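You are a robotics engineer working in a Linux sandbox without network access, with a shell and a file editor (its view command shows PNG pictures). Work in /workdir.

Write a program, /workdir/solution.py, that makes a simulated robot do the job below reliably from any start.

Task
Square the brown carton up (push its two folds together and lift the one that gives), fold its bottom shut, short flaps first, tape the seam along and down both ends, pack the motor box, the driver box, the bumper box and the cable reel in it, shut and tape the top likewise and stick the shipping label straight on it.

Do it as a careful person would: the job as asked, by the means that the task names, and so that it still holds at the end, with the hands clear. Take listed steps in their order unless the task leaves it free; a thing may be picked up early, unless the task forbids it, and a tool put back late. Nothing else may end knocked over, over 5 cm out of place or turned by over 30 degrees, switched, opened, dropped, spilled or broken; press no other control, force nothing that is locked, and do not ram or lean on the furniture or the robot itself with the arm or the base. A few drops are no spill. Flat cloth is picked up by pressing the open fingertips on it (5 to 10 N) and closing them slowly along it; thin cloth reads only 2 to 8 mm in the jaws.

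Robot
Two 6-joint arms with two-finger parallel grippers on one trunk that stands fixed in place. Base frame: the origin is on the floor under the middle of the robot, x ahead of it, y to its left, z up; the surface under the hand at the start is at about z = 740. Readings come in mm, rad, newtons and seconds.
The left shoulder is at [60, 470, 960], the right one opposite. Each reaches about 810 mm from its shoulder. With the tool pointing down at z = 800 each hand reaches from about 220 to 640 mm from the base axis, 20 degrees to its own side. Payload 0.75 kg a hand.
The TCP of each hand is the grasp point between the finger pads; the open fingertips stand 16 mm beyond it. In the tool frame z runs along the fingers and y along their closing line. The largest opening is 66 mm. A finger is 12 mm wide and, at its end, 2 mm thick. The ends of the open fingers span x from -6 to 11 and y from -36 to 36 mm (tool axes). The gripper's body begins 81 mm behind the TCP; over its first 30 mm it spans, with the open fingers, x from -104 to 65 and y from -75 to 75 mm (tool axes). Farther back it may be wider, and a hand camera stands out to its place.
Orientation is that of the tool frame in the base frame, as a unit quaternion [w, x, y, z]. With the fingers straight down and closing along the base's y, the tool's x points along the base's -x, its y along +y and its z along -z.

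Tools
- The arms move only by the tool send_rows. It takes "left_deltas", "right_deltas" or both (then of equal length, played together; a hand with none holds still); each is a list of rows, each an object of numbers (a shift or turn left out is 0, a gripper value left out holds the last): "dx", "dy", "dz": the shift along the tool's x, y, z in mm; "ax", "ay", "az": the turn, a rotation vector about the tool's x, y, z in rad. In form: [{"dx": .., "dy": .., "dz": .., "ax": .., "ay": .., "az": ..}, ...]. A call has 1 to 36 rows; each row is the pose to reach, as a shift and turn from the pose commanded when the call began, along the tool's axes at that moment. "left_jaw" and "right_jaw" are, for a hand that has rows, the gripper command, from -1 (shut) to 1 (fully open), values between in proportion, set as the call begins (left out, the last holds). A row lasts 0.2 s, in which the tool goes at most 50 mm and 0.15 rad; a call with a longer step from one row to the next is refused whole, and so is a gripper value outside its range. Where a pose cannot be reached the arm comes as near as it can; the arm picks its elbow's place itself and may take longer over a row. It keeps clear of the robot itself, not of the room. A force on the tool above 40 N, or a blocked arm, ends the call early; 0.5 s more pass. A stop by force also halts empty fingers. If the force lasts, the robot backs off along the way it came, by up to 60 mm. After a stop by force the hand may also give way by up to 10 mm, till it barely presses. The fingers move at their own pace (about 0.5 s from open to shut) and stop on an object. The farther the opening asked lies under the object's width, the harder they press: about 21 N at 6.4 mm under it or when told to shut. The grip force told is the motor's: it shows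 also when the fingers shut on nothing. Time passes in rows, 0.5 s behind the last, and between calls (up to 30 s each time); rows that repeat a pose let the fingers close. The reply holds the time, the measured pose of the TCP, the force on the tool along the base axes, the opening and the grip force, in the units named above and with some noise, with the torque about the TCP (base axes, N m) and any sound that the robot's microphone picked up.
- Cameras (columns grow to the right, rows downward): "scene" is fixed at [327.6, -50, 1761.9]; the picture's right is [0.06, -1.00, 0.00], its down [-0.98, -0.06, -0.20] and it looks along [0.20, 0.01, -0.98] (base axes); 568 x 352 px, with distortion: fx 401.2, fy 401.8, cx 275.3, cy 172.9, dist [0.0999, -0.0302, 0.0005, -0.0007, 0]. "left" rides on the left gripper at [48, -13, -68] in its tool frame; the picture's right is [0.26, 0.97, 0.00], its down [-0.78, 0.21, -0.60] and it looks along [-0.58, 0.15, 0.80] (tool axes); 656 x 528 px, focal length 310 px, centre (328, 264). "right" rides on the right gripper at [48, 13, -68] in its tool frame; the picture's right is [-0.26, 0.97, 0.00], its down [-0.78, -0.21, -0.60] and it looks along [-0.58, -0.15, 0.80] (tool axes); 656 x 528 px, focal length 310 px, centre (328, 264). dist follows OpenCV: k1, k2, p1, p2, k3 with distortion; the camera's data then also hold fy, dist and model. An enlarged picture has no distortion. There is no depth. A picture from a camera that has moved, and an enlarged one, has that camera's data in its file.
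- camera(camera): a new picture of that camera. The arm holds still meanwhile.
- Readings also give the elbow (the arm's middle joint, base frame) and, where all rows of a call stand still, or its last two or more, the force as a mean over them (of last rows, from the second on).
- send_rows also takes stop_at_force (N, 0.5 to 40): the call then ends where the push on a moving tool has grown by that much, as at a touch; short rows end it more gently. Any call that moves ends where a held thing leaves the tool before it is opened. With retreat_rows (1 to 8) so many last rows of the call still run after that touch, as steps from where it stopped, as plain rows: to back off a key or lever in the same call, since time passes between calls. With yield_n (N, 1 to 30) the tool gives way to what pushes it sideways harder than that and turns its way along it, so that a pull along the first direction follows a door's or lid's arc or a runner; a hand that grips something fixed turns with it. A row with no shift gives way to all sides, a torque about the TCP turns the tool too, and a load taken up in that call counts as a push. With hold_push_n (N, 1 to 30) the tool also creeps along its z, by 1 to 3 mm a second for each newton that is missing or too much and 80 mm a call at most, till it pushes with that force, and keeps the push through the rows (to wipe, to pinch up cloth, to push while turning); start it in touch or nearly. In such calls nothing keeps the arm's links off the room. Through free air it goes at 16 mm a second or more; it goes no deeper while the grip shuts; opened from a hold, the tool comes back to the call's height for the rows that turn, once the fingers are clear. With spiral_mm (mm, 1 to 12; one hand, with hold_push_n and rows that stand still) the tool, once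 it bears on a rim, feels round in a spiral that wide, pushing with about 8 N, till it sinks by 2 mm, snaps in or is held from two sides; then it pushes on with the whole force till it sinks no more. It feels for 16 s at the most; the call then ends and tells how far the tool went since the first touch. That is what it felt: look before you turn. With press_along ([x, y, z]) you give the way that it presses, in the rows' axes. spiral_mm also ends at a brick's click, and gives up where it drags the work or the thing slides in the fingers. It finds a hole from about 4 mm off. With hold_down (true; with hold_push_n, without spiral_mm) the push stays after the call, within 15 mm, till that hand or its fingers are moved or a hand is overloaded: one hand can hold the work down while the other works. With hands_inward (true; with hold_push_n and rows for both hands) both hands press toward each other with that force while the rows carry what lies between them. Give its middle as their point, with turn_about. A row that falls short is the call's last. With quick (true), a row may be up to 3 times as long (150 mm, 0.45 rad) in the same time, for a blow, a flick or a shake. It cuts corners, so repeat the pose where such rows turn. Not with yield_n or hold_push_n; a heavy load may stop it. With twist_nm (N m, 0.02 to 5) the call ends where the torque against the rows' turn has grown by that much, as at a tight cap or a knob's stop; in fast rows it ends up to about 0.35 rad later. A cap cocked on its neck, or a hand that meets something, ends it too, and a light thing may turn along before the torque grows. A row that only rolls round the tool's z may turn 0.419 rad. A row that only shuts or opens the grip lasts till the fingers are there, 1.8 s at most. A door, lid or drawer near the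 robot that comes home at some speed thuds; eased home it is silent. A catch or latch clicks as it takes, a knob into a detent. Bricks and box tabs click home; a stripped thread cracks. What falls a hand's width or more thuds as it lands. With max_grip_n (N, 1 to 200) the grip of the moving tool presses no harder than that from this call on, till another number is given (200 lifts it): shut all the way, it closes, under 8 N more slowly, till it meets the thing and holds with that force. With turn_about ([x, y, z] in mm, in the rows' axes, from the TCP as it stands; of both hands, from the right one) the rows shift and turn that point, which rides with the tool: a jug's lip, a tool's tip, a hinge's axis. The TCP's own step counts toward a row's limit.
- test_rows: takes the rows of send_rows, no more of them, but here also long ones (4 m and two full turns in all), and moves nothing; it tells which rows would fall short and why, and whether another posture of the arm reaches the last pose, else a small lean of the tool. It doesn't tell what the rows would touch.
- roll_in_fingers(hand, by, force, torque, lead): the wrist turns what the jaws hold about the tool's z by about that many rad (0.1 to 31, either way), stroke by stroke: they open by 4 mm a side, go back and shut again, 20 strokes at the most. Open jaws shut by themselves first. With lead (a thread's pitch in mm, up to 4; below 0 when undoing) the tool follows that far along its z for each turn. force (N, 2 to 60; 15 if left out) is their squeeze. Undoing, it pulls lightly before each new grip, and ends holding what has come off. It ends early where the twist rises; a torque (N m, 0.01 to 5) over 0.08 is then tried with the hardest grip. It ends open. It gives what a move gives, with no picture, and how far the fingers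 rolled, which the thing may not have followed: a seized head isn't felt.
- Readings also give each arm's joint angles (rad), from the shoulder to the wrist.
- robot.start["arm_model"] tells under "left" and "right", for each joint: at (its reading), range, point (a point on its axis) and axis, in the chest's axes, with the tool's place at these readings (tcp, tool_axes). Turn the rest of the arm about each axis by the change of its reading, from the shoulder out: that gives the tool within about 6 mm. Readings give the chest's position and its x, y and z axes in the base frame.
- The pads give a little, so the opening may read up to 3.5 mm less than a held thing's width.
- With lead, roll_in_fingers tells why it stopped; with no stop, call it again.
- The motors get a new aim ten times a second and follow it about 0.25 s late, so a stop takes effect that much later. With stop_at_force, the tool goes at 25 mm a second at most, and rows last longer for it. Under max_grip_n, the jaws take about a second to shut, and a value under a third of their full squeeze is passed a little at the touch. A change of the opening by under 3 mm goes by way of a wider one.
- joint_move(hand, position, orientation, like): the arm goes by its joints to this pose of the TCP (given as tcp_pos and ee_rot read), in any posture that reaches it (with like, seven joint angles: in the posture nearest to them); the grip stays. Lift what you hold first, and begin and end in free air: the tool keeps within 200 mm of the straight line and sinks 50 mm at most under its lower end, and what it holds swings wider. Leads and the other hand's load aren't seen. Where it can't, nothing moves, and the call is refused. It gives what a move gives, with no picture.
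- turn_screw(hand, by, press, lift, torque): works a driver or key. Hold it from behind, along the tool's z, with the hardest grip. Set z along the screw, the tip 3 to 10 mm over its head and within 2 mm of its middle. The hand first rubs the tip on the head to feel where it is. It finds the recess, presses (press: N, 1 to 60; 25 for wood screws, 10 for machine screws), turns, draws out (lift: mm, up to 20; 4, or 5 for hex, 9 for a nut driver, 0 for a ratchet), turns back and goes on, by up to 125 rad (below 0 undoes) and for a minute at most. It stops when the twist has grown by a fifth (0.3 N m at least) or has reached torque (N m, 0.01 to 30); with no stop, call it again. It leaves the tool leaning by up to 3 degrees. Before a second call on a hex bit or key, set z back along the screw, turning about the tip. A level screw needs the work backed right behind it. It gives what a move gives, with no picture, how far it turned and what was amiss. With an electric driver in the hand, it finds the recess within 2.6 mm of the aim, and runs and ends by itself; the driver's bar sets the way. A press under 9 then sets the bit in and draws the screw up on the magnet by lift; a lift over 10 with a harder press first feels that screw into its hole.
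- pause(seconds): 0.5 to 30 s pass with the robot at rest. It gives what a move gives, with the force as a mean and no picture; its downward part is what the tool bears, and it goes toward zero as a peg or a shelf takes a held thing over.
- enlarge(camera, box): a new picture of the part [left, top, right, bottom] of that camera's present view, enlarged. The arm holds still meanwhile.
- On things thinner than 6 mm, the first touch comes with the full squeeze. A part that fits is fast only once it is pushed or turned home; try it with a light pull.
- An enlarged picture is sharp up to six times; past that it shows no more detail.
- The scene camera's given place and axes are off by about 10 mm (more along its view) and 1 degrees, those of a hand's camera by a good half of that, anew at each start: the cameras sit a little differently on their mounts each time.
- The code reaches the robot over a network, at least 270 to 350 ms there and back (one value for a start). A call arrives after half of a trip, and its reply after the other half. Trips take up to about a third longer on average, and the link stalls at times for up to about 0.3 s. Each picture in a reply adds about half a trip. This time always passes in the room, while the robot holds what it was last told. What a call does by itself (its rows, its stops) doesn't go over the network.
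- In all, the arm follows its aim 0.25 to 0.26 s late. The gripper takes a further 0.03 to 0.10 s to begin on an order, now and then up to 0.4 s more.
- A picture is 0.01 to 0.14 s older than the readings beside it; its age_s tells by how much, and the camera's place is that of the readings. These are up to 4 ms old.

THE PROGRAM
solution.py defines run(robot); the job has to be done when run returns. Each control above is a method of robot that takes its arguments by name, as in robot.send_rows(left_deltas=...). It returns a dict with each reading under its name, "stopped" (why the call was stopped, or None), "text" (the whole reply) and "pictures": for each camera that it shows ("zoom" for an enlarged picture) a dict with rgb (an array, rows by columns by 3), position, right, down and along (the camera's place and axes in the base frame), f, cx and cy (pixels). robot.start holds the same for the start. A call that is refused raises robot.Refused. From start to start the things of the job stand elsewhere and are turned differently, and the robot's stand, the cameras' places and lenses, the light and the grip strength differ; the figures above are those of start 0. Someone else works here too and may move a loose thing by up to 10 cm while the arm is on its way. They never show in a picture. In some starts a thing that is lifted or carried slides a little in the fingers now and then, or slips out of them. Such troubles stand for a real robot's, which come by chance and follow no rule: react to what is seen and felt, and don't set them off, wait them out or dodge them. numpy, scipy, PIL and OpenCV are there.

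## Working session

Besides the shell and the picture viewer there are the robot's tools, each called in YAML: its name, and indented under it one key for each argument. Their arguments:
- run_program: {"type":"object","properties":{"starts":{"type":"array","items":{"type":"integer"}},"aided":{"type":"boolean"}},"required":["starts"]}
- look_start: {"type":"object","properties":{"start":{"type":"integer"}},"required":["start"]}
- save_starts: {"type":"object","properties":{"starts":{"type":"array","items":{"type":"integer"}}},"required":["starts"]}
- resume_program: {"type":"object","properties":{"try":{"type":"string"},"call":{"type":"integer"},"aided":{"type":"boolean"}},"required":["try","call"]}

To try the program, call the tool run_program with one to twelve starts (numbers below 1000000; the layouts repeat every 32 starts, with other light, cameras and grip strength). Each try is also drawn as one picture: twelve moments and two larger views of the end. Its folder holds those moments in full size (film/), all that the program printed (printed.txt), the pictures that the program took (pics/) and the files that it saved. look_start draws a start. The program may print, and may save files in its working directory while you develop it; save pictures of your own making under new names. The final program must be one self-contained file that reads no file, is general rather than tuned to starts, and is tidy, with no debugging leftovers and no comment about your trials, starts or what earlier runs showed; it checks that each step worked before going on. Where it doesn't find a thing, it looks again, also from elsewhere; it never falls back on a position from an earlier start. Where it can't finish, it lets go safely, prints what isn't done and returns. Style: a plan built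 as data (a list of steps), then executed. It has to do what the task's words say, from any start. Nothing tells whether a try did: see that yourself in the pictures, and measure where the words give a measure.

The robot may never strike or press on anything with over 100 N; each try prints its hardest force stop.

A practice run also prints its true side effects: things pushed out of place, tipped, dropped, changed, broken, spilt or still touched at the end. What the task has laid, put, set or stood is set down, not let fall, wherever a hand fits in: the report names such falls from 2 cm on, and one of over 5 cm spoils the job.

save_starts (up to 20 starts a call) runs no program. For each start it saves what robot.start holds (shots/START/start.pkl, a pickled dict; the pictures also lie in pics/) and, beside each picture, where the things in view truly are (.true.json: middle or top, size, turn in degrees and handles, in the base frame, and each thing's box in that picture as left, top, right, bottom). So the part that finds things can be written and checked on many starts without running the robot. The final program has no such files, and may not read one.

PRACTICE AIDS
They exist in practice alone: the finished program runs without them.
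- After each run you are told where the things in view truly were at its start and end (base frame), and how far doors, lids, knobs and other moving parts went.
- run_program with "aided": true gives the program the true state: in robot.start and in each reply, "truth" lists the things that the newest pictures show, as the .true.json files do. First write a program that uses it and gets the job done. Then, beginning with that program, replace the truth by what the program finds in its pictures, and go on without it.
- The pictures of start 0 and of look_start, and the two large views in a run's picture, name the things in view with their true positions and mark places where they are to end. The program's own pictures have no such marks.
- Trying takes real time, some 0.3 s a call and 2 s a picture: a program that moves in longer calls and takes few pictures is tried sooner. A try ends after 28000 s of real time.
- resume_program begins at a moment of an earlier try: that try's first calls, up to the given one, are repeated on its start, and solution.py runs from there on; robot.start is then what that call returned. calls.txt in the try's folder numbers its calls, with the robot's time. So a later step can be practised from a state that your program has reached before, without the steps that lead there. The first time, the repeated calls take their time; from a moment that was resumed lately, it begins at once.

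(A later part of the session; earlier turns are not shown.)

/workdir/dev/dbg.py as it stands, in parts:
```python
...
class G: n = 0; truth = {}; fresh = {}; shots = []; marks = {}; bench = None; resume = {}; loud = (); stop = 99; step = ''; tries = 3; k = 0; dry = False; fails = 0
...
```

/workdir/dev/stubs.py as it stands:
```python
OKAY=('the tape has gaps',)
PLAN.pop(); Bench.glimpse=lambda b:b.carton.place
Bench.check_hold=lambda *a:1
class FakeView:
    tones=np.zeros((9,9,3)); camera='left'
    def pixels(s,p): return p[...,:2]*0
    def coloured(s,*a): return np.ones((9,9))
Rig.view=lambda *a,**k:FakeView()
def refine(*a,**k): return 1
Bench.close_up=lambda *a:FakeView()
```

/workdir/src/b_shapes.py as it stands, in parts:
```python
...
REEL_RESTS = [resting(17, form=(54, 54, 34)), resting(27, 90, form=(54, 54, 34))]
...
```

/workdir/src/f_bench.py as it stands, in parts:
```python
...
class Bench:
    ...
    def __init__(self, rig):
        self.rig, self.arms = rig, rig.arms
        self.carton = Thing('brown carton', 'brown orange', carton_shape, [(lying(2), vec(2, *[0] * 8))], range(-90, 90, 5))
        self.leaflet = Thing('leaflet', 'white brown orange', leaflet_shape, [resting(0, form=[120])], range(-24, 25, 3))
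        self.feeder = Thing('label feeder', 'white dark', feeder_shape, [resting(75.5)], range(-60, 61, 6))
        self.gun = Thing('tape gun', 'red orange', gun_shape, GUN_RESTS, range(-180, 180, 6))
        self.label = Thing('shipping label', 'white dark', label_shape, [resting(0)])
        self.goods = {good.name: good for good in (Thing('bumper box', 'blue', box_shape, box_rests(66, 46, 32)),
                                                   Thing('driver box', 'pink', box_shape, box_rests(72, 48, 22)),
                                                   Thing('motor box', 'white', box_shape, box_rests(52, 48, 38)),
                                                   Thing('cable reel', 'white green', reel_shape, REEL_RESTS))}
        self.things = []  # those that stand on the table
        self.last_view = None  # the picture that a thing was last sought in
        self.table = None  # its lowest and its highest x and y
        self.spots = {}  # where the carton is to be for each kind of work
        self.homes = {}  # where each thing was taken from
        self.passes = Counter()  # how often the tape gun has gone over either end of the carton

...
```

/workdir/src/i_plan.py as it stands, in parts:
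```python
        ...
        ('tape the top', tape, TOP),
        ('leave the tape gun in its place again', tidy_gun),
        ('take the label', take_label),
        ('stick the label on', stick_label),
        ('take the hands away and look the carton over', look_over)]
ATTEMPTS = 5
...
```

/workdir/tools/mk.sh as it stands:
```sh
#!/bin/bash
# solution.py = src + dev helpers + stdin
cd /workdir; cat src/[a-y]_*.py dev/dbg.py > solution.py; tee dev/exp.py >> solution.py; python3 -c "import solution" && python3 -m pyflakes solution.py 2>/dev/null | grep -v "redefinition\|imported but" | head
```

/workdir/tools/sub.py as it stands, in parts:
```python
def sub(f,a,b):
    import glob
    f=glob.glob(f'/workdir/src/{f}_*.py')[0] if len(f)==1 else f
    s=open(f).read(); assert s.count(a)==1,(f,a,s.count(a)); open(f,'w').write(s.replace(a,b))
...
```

```bash
cd /workdir && cat src/a_core.py src/c_arm.py src/e_rig.py
```

```text
import itertools
import re
from collections import Counter, namedtuple
from copy import copy
from functools import lru_cache

import cv2
import numpy as np
from scipy.spatial.transform import Rotation

# ---------------------------------------------------------------- geometry (mm; angles in degrees unless named q)

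X, Y, Z = np.eye(3)
inv, norm = np.linalg.inv, np.linalg.norm


def vec(*values):
    return np.array(values, float)


def unit(v):
    return np.asarray(v, float) / norm(v)


def sin(degrees):
    return np.sin(np.radians(degrees))


def cos(degrees):
    return np.cos(np.radians(degrees))


def heading(v):
    return np.degrees(np.arctan2(v[1], v[0]))


def wrap(degrees, period=360):
    return (degrees + period / 2) % period - period / 2


def rot(axis, degrees):
    return Rotation.from_rotvec(unit(axis) * np.radians(degrees)).as_matrix()


def frame(z, x=None, y=None):
    """Rotation with this z axis, and with its x or y axis as near as can be to the one given."""
    z = unit(z)
    x = np.cross(y, z) if x is None else x - z * np.dot(x, z)
    return np.column_stack([unit(x), np.cross(z, unit(x)), z])


def pose(position=(0, 0, 0), rotation=np.eye(3)):
    matrix = np.eye(4)
    matrix[:3, :3], matrix[:3, 3] = rotation, position
    return matrix


def flat_pose(x, y, z, yaw):
    return pose((x, y, z), rot(Z, yaw))


def small_pose(six):
    return pose(six[:3], Rotation.from_rotvec(six[3:]).as_matrix())


def apply(matrix, points):
    return np.asarray(points, float) @ matrix[:3, :3].T + matrix[:3, 3]


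def raised(matrix, height):
    return pose(height * Z) @ matrix


def backed(matrix, distance):
    return matrix @ pose(-distance * Z)


def between(a, b, t):
    turn = Rotation.from_matrix(a[:3, :3].T @ b[:3, :3]).as_rotvec()
    return pose((1 - t) * a[:3, 3] + t * b[:3, 3], a[:3, :3] @ Rotation.from_rotvec(t * turn).as_matrix())


def gap(a, b):
    """Distance and angle between two poses."""
    cosine = (np.trace(a[:3, :3].T @ b[:3, :3]) - 1) / 2
    return norm(a[:3, 3] - b[:3, 3]), np.degrees(np.arccos(np.clip(cosine, -1, 1)))


def near(a, b, distance, angle):
    return np.all(np.less(gap(a, b), (distance, angle)))


def rx(q):
    c, s = np.cos(q), np.sin(q)
    return np.array([[1, 0, 0], [0, c, -s], [0, s, c]])


def ry(q):
    c, s = np.cos(q), np.sin(q)
    return np.array([[c, 0, s], [0, 1, 0], [-s, 0, c]])


def rz(q):
    c, s = np.cos(q), np.sin(q)
    return np.array([[c, -s, 0], [s, c, 0], [0, 0, 1]])


class Trouble(Exception):
    """A step did not go as it should."""


def expect(condition, complaint):
    if not condition:
        raise Trouble(complaint)


# ---------------------------------------------------------------- the arms

HANDS = ('left', 'right')
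UPPER_ARM, FOREARM, HAND_LENGTH = 305.9, 300.0, 199.8
ELBOW_CRANK = np.arctan2(60, 300)
WRIST_TO_TOOL = np.array([[0, 0, 1.0], [0, 1, 0], [-1, 0, 0]])
Q_MIN = vec(-3.054, -1.815, 0.035, -3.054, -1.833, -3.054)
Q_MAX = vec(3.054, 1.222, 3.107, 3.054, 2.199, 3.054)
STIFFNESS = vec(80, 250, 210, 80, 45, 11) * 1000  # N mm per rad
TIP = 16.0  # how far the fingertips stand beyond the TCP
OPEN = 66.0


def lean(azimuth, tilt):
    """A direction that is tilted from straight down toward an azimuth."""
    return vec(cos(azimuth) * sin(tilt), sin(azimuth) * sin(tilt), -cos(tilt))


def attitude(azimuth=0, tilt=0, spin=0):
    """The fingers straight down, spun about the vertical, then tilted toward an azimuth."""
    return rot(vec(sin(azimuth), -cos(azimuth), 0), tilt) @ rot(Z, spin) @ frame(-Z, y=Y)


def tip(point, rotation, spot=(0, 0, TIP)):
    """The tool pose that has a spot of the fingers, by default their very end, at this point."""
    return pose(point, rotation) @ pose(-vec(*spot))


@lru_cache
def fingers(width):
    """Points on the edges of either finger, in the tool frame."""
    return [np.array([(3.5 + x * breadth, side * (width / 2 + y * depth), z)
                      for z, breadth, depth in ((TIP, 6, 2), (-7, 14, 12), (-30, 22, 22), (-52, 30, 32), (-70, 30, 32))
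                      for x in (-1, 1) for y in (0, 1)]) for side in (1, -1)]


class Arm:
    """Kinematics of one arm, with the errors of its joints' zeros, its sag and its friction."""

    def __init__(self, name, scene_camera):
        self.name = name
        self.side = 1 if name == 'left' else -1
        self.shoulder = vec(60, 470 * self.side, 960)
        swing, radius = (120, 280) if self.side * scene_camera[1] > 480 else (30, 220)  # out of the scene camera's sight
        self.rest = pose(self.shoulder + radius * lean(self.side * swing, 90) + 120 * Z, attitude(spin=self.side * (swing - 30)))
        self.q_error, self.base_error = np.zeros(6), np.zeros(3)
        sight = frame(vec(-0.58, 0.15 * self.side, 0.80), x=vec(0.26 * self.side, 0.97, 0))
        self.mount = self.told_mount = pose((48, -13 * self.side, -68), sight)
        self.body = [block((-20, 20), (-76, 76), (-96, -70)), block((-45, 26), (-32, 32), (-220, -96)),
                     block((36, 65), vec(-14, 14) - 13 * self.side, (-94, -68)), block((-112, -45), (-22, 22), (-140, -97))]
        self.body_points = cloud(self.body)
        self.hold(None)
        self.goal = self.q_goal = self.sent = None  # pose wanted, readings wanted, pose last commanded
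        self.rub = np.zeros(6)  # the way that each joint last moved
        self.push = np.zeros(3)
        self.contact = np.zeros(3)  # where in the tool frame a push acts
        self.adrift = False  # the pose last commanded is known only roughly

    def hold(self, thing, grip=np.eye(4), weight=0):
        """Note what the hand holds, the tool's pose in that thing's frame, and how many newtons of it the hand bears."""
        self.thing, self.grip, self.weight = thing, grip, weight

    def chain(self, q):
        """Tool pose, joint axes and points on them, as the robot reckons them from its readings."""
        s = -self.side
        waist = rz(s * q[0])
        elbow = self.shoulder + waist @ ry(q[1] + ELBOW_CRANK)[:, 2] * UPPER_ARM
        fore = waist @ ry(q[1] + q[2] - np.pi / 2)
        wrist = elbow + fore[:, 0] * FOREARM
        rolled = fore @ rx(s * q[3])
        hand = rolled @ ry(q[4]) @ rx(s * q[5])
        axes = np.array([s * Z, waist[:, 1], waist[:, 1], s * fore[:, 0], rolled[:, 1], s * hand[:, 0]])
        points = np.array([self.shoulder, self.shoulder, elbow, wrist, wrist, wrist])
        return pose(wrist + hand[:, 0] * HAND_LENGTH, hand @ WRIST_TO_TOOL), axes, points

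    def true_pose(self, q):
        return pose(self.base_error) @ self.chain(q + self.q_error)[0]

    def swept(self, targets, width):
        """Points all over the hand, and what it holds, at these poses."""
        held = [cloud(moved(inv(self.grip), self.thing.shape(*self.thing.form)))] if self.thing else []
        points = np.vstack([self.body_points, *fingers(width), *((f[4:] + f[:-4]) / 2 for f in fingers(width)), *held])
        return np.vstack([apply(target, points) for target in targets])

    def solids(self, q):
        """The hand without its fingers, the forearm and the upper arm."""
        tool, _, points = self.chain(q + self.q_error)
        links = [block((-32, 32), (-32, 32), (-20, norm(b - a) + 20), pose(a, frame(b - a, x=Z + X / 100)))
                 for a, b in (points[2:4], points[1:3])]
        return moved(pose(self.base_error), moved(tool, self.body) + links)

    def wrist(self, target):
        return target[:3, 3] - target[:3, 2] * HAND_LENGTH - self.base_error - self.shoulder

    def postures(self, target):
        """Joint readings at which the tool truly has this pose, as far as the arm reaches: wrist bent down, then up."""
        s, wrist = -self.side, self.wrist(target)
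        reach = np.clip(norm(wrist), 100, UPPER_ARM + FOREARM - 6)
        waist = np.arctan2(wrist[1], wrist[0])
        q1 = (np.arctan2(np.hypot(*wrist[:2]), wrist[2]) - ELBOW_CRANK
              - np.arccos((UPPER_ARM ** 2 + reach ** 2 - FOREARM ** 2) / (2 * UPPER_ARM * reach)))
        q2 = ELBOW_CRANK + np.arccos((reach ** 2 - UPPER_ARM ** 2 - FOREARM ** 2) / (2 * UPPER_ARM * FOREARM))
        rest = (rz(waist) @ ry(q1 + q2 - np.pi / 2)).T @ target[:3, :3] @ WRIST_TO_TOOL.T
        bend = np.arccos(np.clip(rest[0, 0], -1, 1))
        return [vec(s * waist, q1, q2, s * np.arctan2(k * rest[1, 0], -k * rest[2, 0]), k * bend,
                    s * np.arctan2(k * rest[0, 1], k * rest[0, 2])) - self.q_error for k in (1, -1)]

    def solve(self, target, near=None):
        options = self.postures(target)
        if near is None:
            return options[int(abs(options[0][3]) > 2.85)]
        return min(options, key=lambda q: np.abs(q - near).sum())

    def margin(self, target):
        """Roughly how many mm a pose is from full stretch, from a joint's end and from a straight wrist."""
        slack = UPPER_ARM + FOREARM - 12 - norm(self.wrist(target))
        q = self.postures(target)[0]
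        ends = np.minimum(q - Q_MIN, Q_MAX - q) - vec(0.05, 0.03, 0.03, 0.1, 0.1, 0.05)
        return min(slack, 150 * ends.min(), 100 * (abs(q[4]) - 0.15))

    def aloft(self, target, level):
        """The pose with its wrist raised to a level, and drawn in as far as it has to be."""
        wrist = self.wrist(target)
        rise = max(0, level - self.shoulder[2] - wrist[2])
        span = np.sqrt(max(norm(wrist), 580) ** 2 - (wrist[2] + rise) ** 2)
        return pose((*wrist[:2] * min(0, span / norm(wrist[:2]) - 1), rise)) @ target

    def sweep(self, first, last):
        """Poses, one row apart, that lead from one posture to another with all joints turning evenly."""
        count = 1 + int(np.abs(last - first).max() / 0.2)
        while True:
            poses = [self.true_pose(q) for q in np.linspace(first, last, count + 1)]
            excess = max(np.max(np.divide(gap(a, b), (40, 7))) for a, b in zip(poses, poses[1:]))
            if excess <= 1:
                return poses
            count = int(count * excess) + 1

    def looking(self, eye, target, spin=0, rise=0.35):
        """The pose that has the hand's camera at eye, with the target above the fingers in its picture."""
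        free = self.mount[:3, 2] - rise * self.mount[:3, 1]
        rotation = frame(np.subtract(target, eye), x=-vec(cos(spin), sin(spin), 0)) @ frame(free, x=X).T
        return tip(eye, rotation, self.mount[:3, 3])

    def command(self, q, push):
        """The pose to command so that the joints come to q and the tool exerts this force."""
        self.rub = np.clip(self.rub + (q - self.q_goal) / 0.004, -1, 1)
        self.q_goal = q
        tool, axes, points = self.chain(q)
        upper, fore, along, across = (axes @ np.cross(v, -Z) for v in (
            unit(points[2] - points[1]), unit(points[3] - points[2]), tool[:3, 2], tool[:3, 0]))
        sag = (vec(0, 17, 0, 0, 0, 0) * upper + vec(0, 12.3, 9.9, 0, 0, 0) * fore
               + vec(0, 3, 3.6, 10.5, 6.8, 0) * along + vec(0, -1.3, 1.5, -1.6, -2.5, 0) * across) / 1000
        sag -= self.weight * np.cross(axes, (tool @ inv(self.grip))[:3, 3] - points)[:, 2] / STIFFNESS
        effort = np.cross(axes, apply(tool, self.contact) - points) @ push / STIFFNESS - sag
        friction = vec(4.6, 3.6, 6.3, 5, 3.8, 7.4) / 1000 + vec(0, 0.48, 0.45, 0, 0, 0) * np.abs(effort)
        return self.chain(q + effort + friction * self.rub)[0]


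# ---------------------------------------------------------------- the robot

def jaw(width):
    return float(np.clip(2 * width / OPEN - 1, -1, 1))


class Rig:
    """The robot, spoken to in true poses."""

    def __init__(self, robot):
        self.robot, self.reading = robot, robot.start
        self.scene = View('scene', robot.start['pictures']['scene'], None, None)
        self.arms = {name: Arm(name, self.scene.place[:3, 3]) for name in HANDS}
        self.errors, self.scene_error = np.zeros(36), np.eye(4)
        self.table_tones = {}
        for name in HANDS:
            self.adopt(name)

    def call(self, tool, **arguments):
        reply = getattr(self.robot, tool)(**arguments)
        if 'left_tcp_pos' in reply:
            self.reading = reply
        return reply

    def q(self, hand):
        return np.delete(self.reading[hand + '_joint angles'], 2)

    def where(self, hand):
        return self.arms[hand].true_pose(self.q(hand))

    def lag(self, hand):
        return (self.where(hand) - self.arms[hand].goal)[:3, 3]

    def width(self, hand):
        return self.reading[hand + '_width']

    def lost(self, hand):
        return self.arms[hand].weight > 0 and self.width(hand) < 12

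    def adopt(self, hand):
        """Take the place that the arm has got to as its goal."""
        arm = self.arms[hand]
        arm.goal, arm.push = self.where(hand), np.zeros(3)
        arm.q_goal = arm.solve(arm.goal, self.q(hand))
        arm.sent, arm.adrift = arm.command(arm.q_goal, arm.push), True

    def anchor(self, hands):
        """Command their goals outright, so that the next rows start from poses and postures that are known."""
        for arm in map(self.arms.get, hands):
            turn = np.roll(Rotation.from_matrix(arm.sent[:3, :3]).as_quat(), 1)
            try:
                self.call('joint_move', hand=arm.name, position=arm.sent[:3, 3].tolist(), orientation=turn.tolist(),
                          like=np.insert(arm.q_goal, 2, 0).tolist())
                arm.adrift = False
            except self.robot.Refused:
                if not near(self.where(arm.name), arm.goal, 15, 6):
                    self.adopt(arm.name)
                    raise

    def move(self, speed=160, turn=32, rest=0, push=None, **options):
        """Take left= and right= through their poses in step; push= gives the forces to end with."""
        paths = {hand: options.pop(hand) for hand in HANDS if hand in options}
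        paths = {hand: path if isinstance(path, list) else [path] for hand, path in paths.items()}
        legs = max(map(len, paths.values()))
        paths = {hand: [self.arms[hand].goal] + path + path[-1:] * (legs - len(path)) for hand, path in paths.items()}
        rows = []
        for leg in range(legs):
            size = max(np.max(np.divide(gap(*path[leg:leg + 2]), (speed, turn))) for path in paths.values())
            count = max(1, int(np.ceil(size / 0.2 - 1e-6)))
            rows += [{hand: between(*path[leg:leg + 2], (i + 1) / count) for hand, path in paths.items()}
                     for i in range(count)]
        forces = {hand: np.linspace(self.arms[hand].push, (push or {}).get(hand, np.zeros(3)), min(len(rows), 4) + 1)[1:]
                  for hand in paths}
        rows += rows[-1:] * rest
        first = 0
        while first < len(rows):
            for hand in paths:
                arm = self.arms[hand]
                origin, deltas = inv(arm.sent), []
                for i in range(first, min(first + 36, len(rows))):
                    arm.goal, arm.push = rows[i][hand], forces[hand][min(i, len(forces[hand]) - 1)]
                    wanted = arm.command(arm.solve(arm.goal, arm.q_goal), arm.push)
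                    arm.sent = between(arm.sent, wanted, 1 / max(1, *np.divide(gap(arm.sent, wanted), (49, 8.4))))
                    step = origin @ arm.sent
                    values = [*step[:3, 3], *Rotation.from_matrix(step[:3, :3]).as_rotvec()]
                    deltas.append(dict(zip(('dx', 'dy', 'dz', 'ax', 'ay', 'az'), map(float, values))))
                options[hand + '_deltas'] = deltas
            reply = self.call('send_rows', **options)
            stopped = reply['stopped'] or re.search('out of reach|$', reply['text']).group()
            if stopped:
                for hand in paths:
                    self.adopt(hand)
                expect('held thing' in stopped and not any(map(self.lost, paths)), f'a move was stopped: {stopped}')
            first += max(1, int(re.search(r'\d+|$', stopped).group() or 36)) if stopped else 36

    def jaws(self, rest=2, **options):
        """Set the openings of left= and right=, in mm."""
        for hand in HANDS:
            if hand in options:
                options[hand + '_jaw'] = jaw(options[hand])
                options[hand] = self.arms[hand].goal
        self.move(rest=rest, push={hand: arm.push for hand, arm in self.arms.items()}, **options)

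    def set_errors(self, errors):
        self.errors, self.scene_error = errors, small_pose(errors[30:])
        for arm, own in zip(self.arms.values(), errors[:30].reshape(2, 15)):
            arm.q_error, arm.base_error, arm.mount = own[:6], own[6:9], arm.told_mount @ small_pose(own[9:])
            arm.goal = arm.true_pose(arm.q_goal)

    def camera_place(self, view):
        if view.camera == 'scene':
            return view.told @ self.scene_error
        arm = self.arms[view.camera]
        return arm.true_pose(view.q[view.camera]) @ arm.mount

    def develop(self, view):
        """Work out where a picture was taken, what colours it shows and what the robot hides in it."""
        view.place = self.camera_place(view)
        if view.camera in self.table_tones:
            view.sort_colours(self.table_tones[view.camera])
            parts = []
            for hand, arm in self.arms.items():
                parts += [apply(arm.true_pose(view.q[hand]), finger) for finger in fingers(view.widths[hand])]
                parts += [corners(solid) for solid in arm.solids(view.q[hand]) if hand != view.camera]
            view.mask_out(parts)
        return view

    def view(self, camera, box=None):
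        if box is None:
            picture = self.call('camera', camera=camera)['pictures'][camera]
        else:
            picture = self.call('enlarge', camera=camera, box=[int(v) for v in box])['pictures']['zoom']
        return self.develop(View(camera, picture, {hand: self.q(hand) for hand in HANDS},
                                 {hand: self.width(hand) for hand in HANDS}))

    def close_up(self, points, rim):
        """An enlarged scene picture that shows these points and about rim mm around them."""
        self.scene.place = self.camera_place(self.scene)
        pixels, whole = self.scene.pixels(points), vec(*self.scene.shape[::-1])
        size = whole * np.clip(np.max((np.ptp(pixels, axis=0) + 0.8 * rim) / whole), 1 / 6, 1)
        corner = np.clip((pixels.min(0) + pixels.max(0) - size) / 2, 0, whole - size)
        return self.view('scene', [*corner, *(corner + size)])
```

```bash
cd /workdir && cat tools/sub.py && python3 - <<'E'
exec(open('tools/sub.py').read())
sub('f',"reel_shape, REEL_RESTS))}","reel_shape, REEL_RESTS, [0]))}")
sub('i',"""        ('leave the tape gun in its place again', tidy_gun),
""","")
sub('i',"""('take the hands away and look the carton over', look_over)]""","""('take the hands away and look the carton over', look_over),
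        ('leave the tape gun in its place again', tidy_gun)]""")
E
cat >> dev/stubs.py <<'E'

_taped=taped
def taped(b,end):
    _taped(b,end); return True
E
sed -i 's/^PLAN.pop();/del PLAN[-2];/' dev/stubs.py
tools/mk.sh <<E
G.tries=6
E
time python3 tools/smoke.py | head; time python3 tools/dry.py 24 6
```

```text
def sub(f,a,b):
    import glob
    f=glob.glob(f'/workdir/src/{f}_*.py')[0] if len(f)==1 else f
    s=open(f).read(); assert s.count(a)==1,(f,a,s.count(a)); open(f,'w').write(s.replace(a,b))
def redef(f,name,text):
    """replace a top-level or method def"""
    import glob,re
    f=glob.glob(f'/workdir/src/{f}_*.py')[0] if len(f)==1 else f
    L=open(f).read().split('\n'); i=[k for k,l in enumerate(L) if re.match(r'\s*(def|class) '+name+r'\b',l)]; assert len(i)==1,(name,i)
    i=i[0]; ind=len(L[i])-len(L[i].lstrip()); j=i+1
    while j<len(L) and (not L[j].strip() or len(L[j])-len(L[j].lstrip())>ind): j+=1
    while not L[j-1].strip(): j-=1
    if not text.strip():
        while j<len(L) and not L[j].strip(): j+=1
    open(f,'w').write('\n'.join(L[:i]+(text.strip('\n').split('\n') if text.strip() else [])+L[j:]))
== 0 find everything call 0 t=7
stopped at 1 call 31
                                                                                                                                                                                                                                                                                                                                                                                                                                                                                                                                                                                                                                                                                                                                                                                                                                                                                                                                                                                                                                                                                                                                                                                                                                                  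                                                                                                                                                                                                                                                                                                                                                                                                                                                                                                                                                                                                                                                                                                                                                                                                                                                                                                                                                                                                                                                                                                                                                                                                                                                                                                                                                                                                                                                                                                                                                                                                                                                                                                                                                                                                                                                                      
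24 t=884 n=265 [[444, -116, -42], [402, 10, -62]] 
6 t=982 n=291 [[444, -122, -42], [360, -32, -70]] 
real	0m14.343s
user	0m15.332s
sys	0m0.320s

real	0m48.851s
user	0m48.433s
sys	0m0.215s
```

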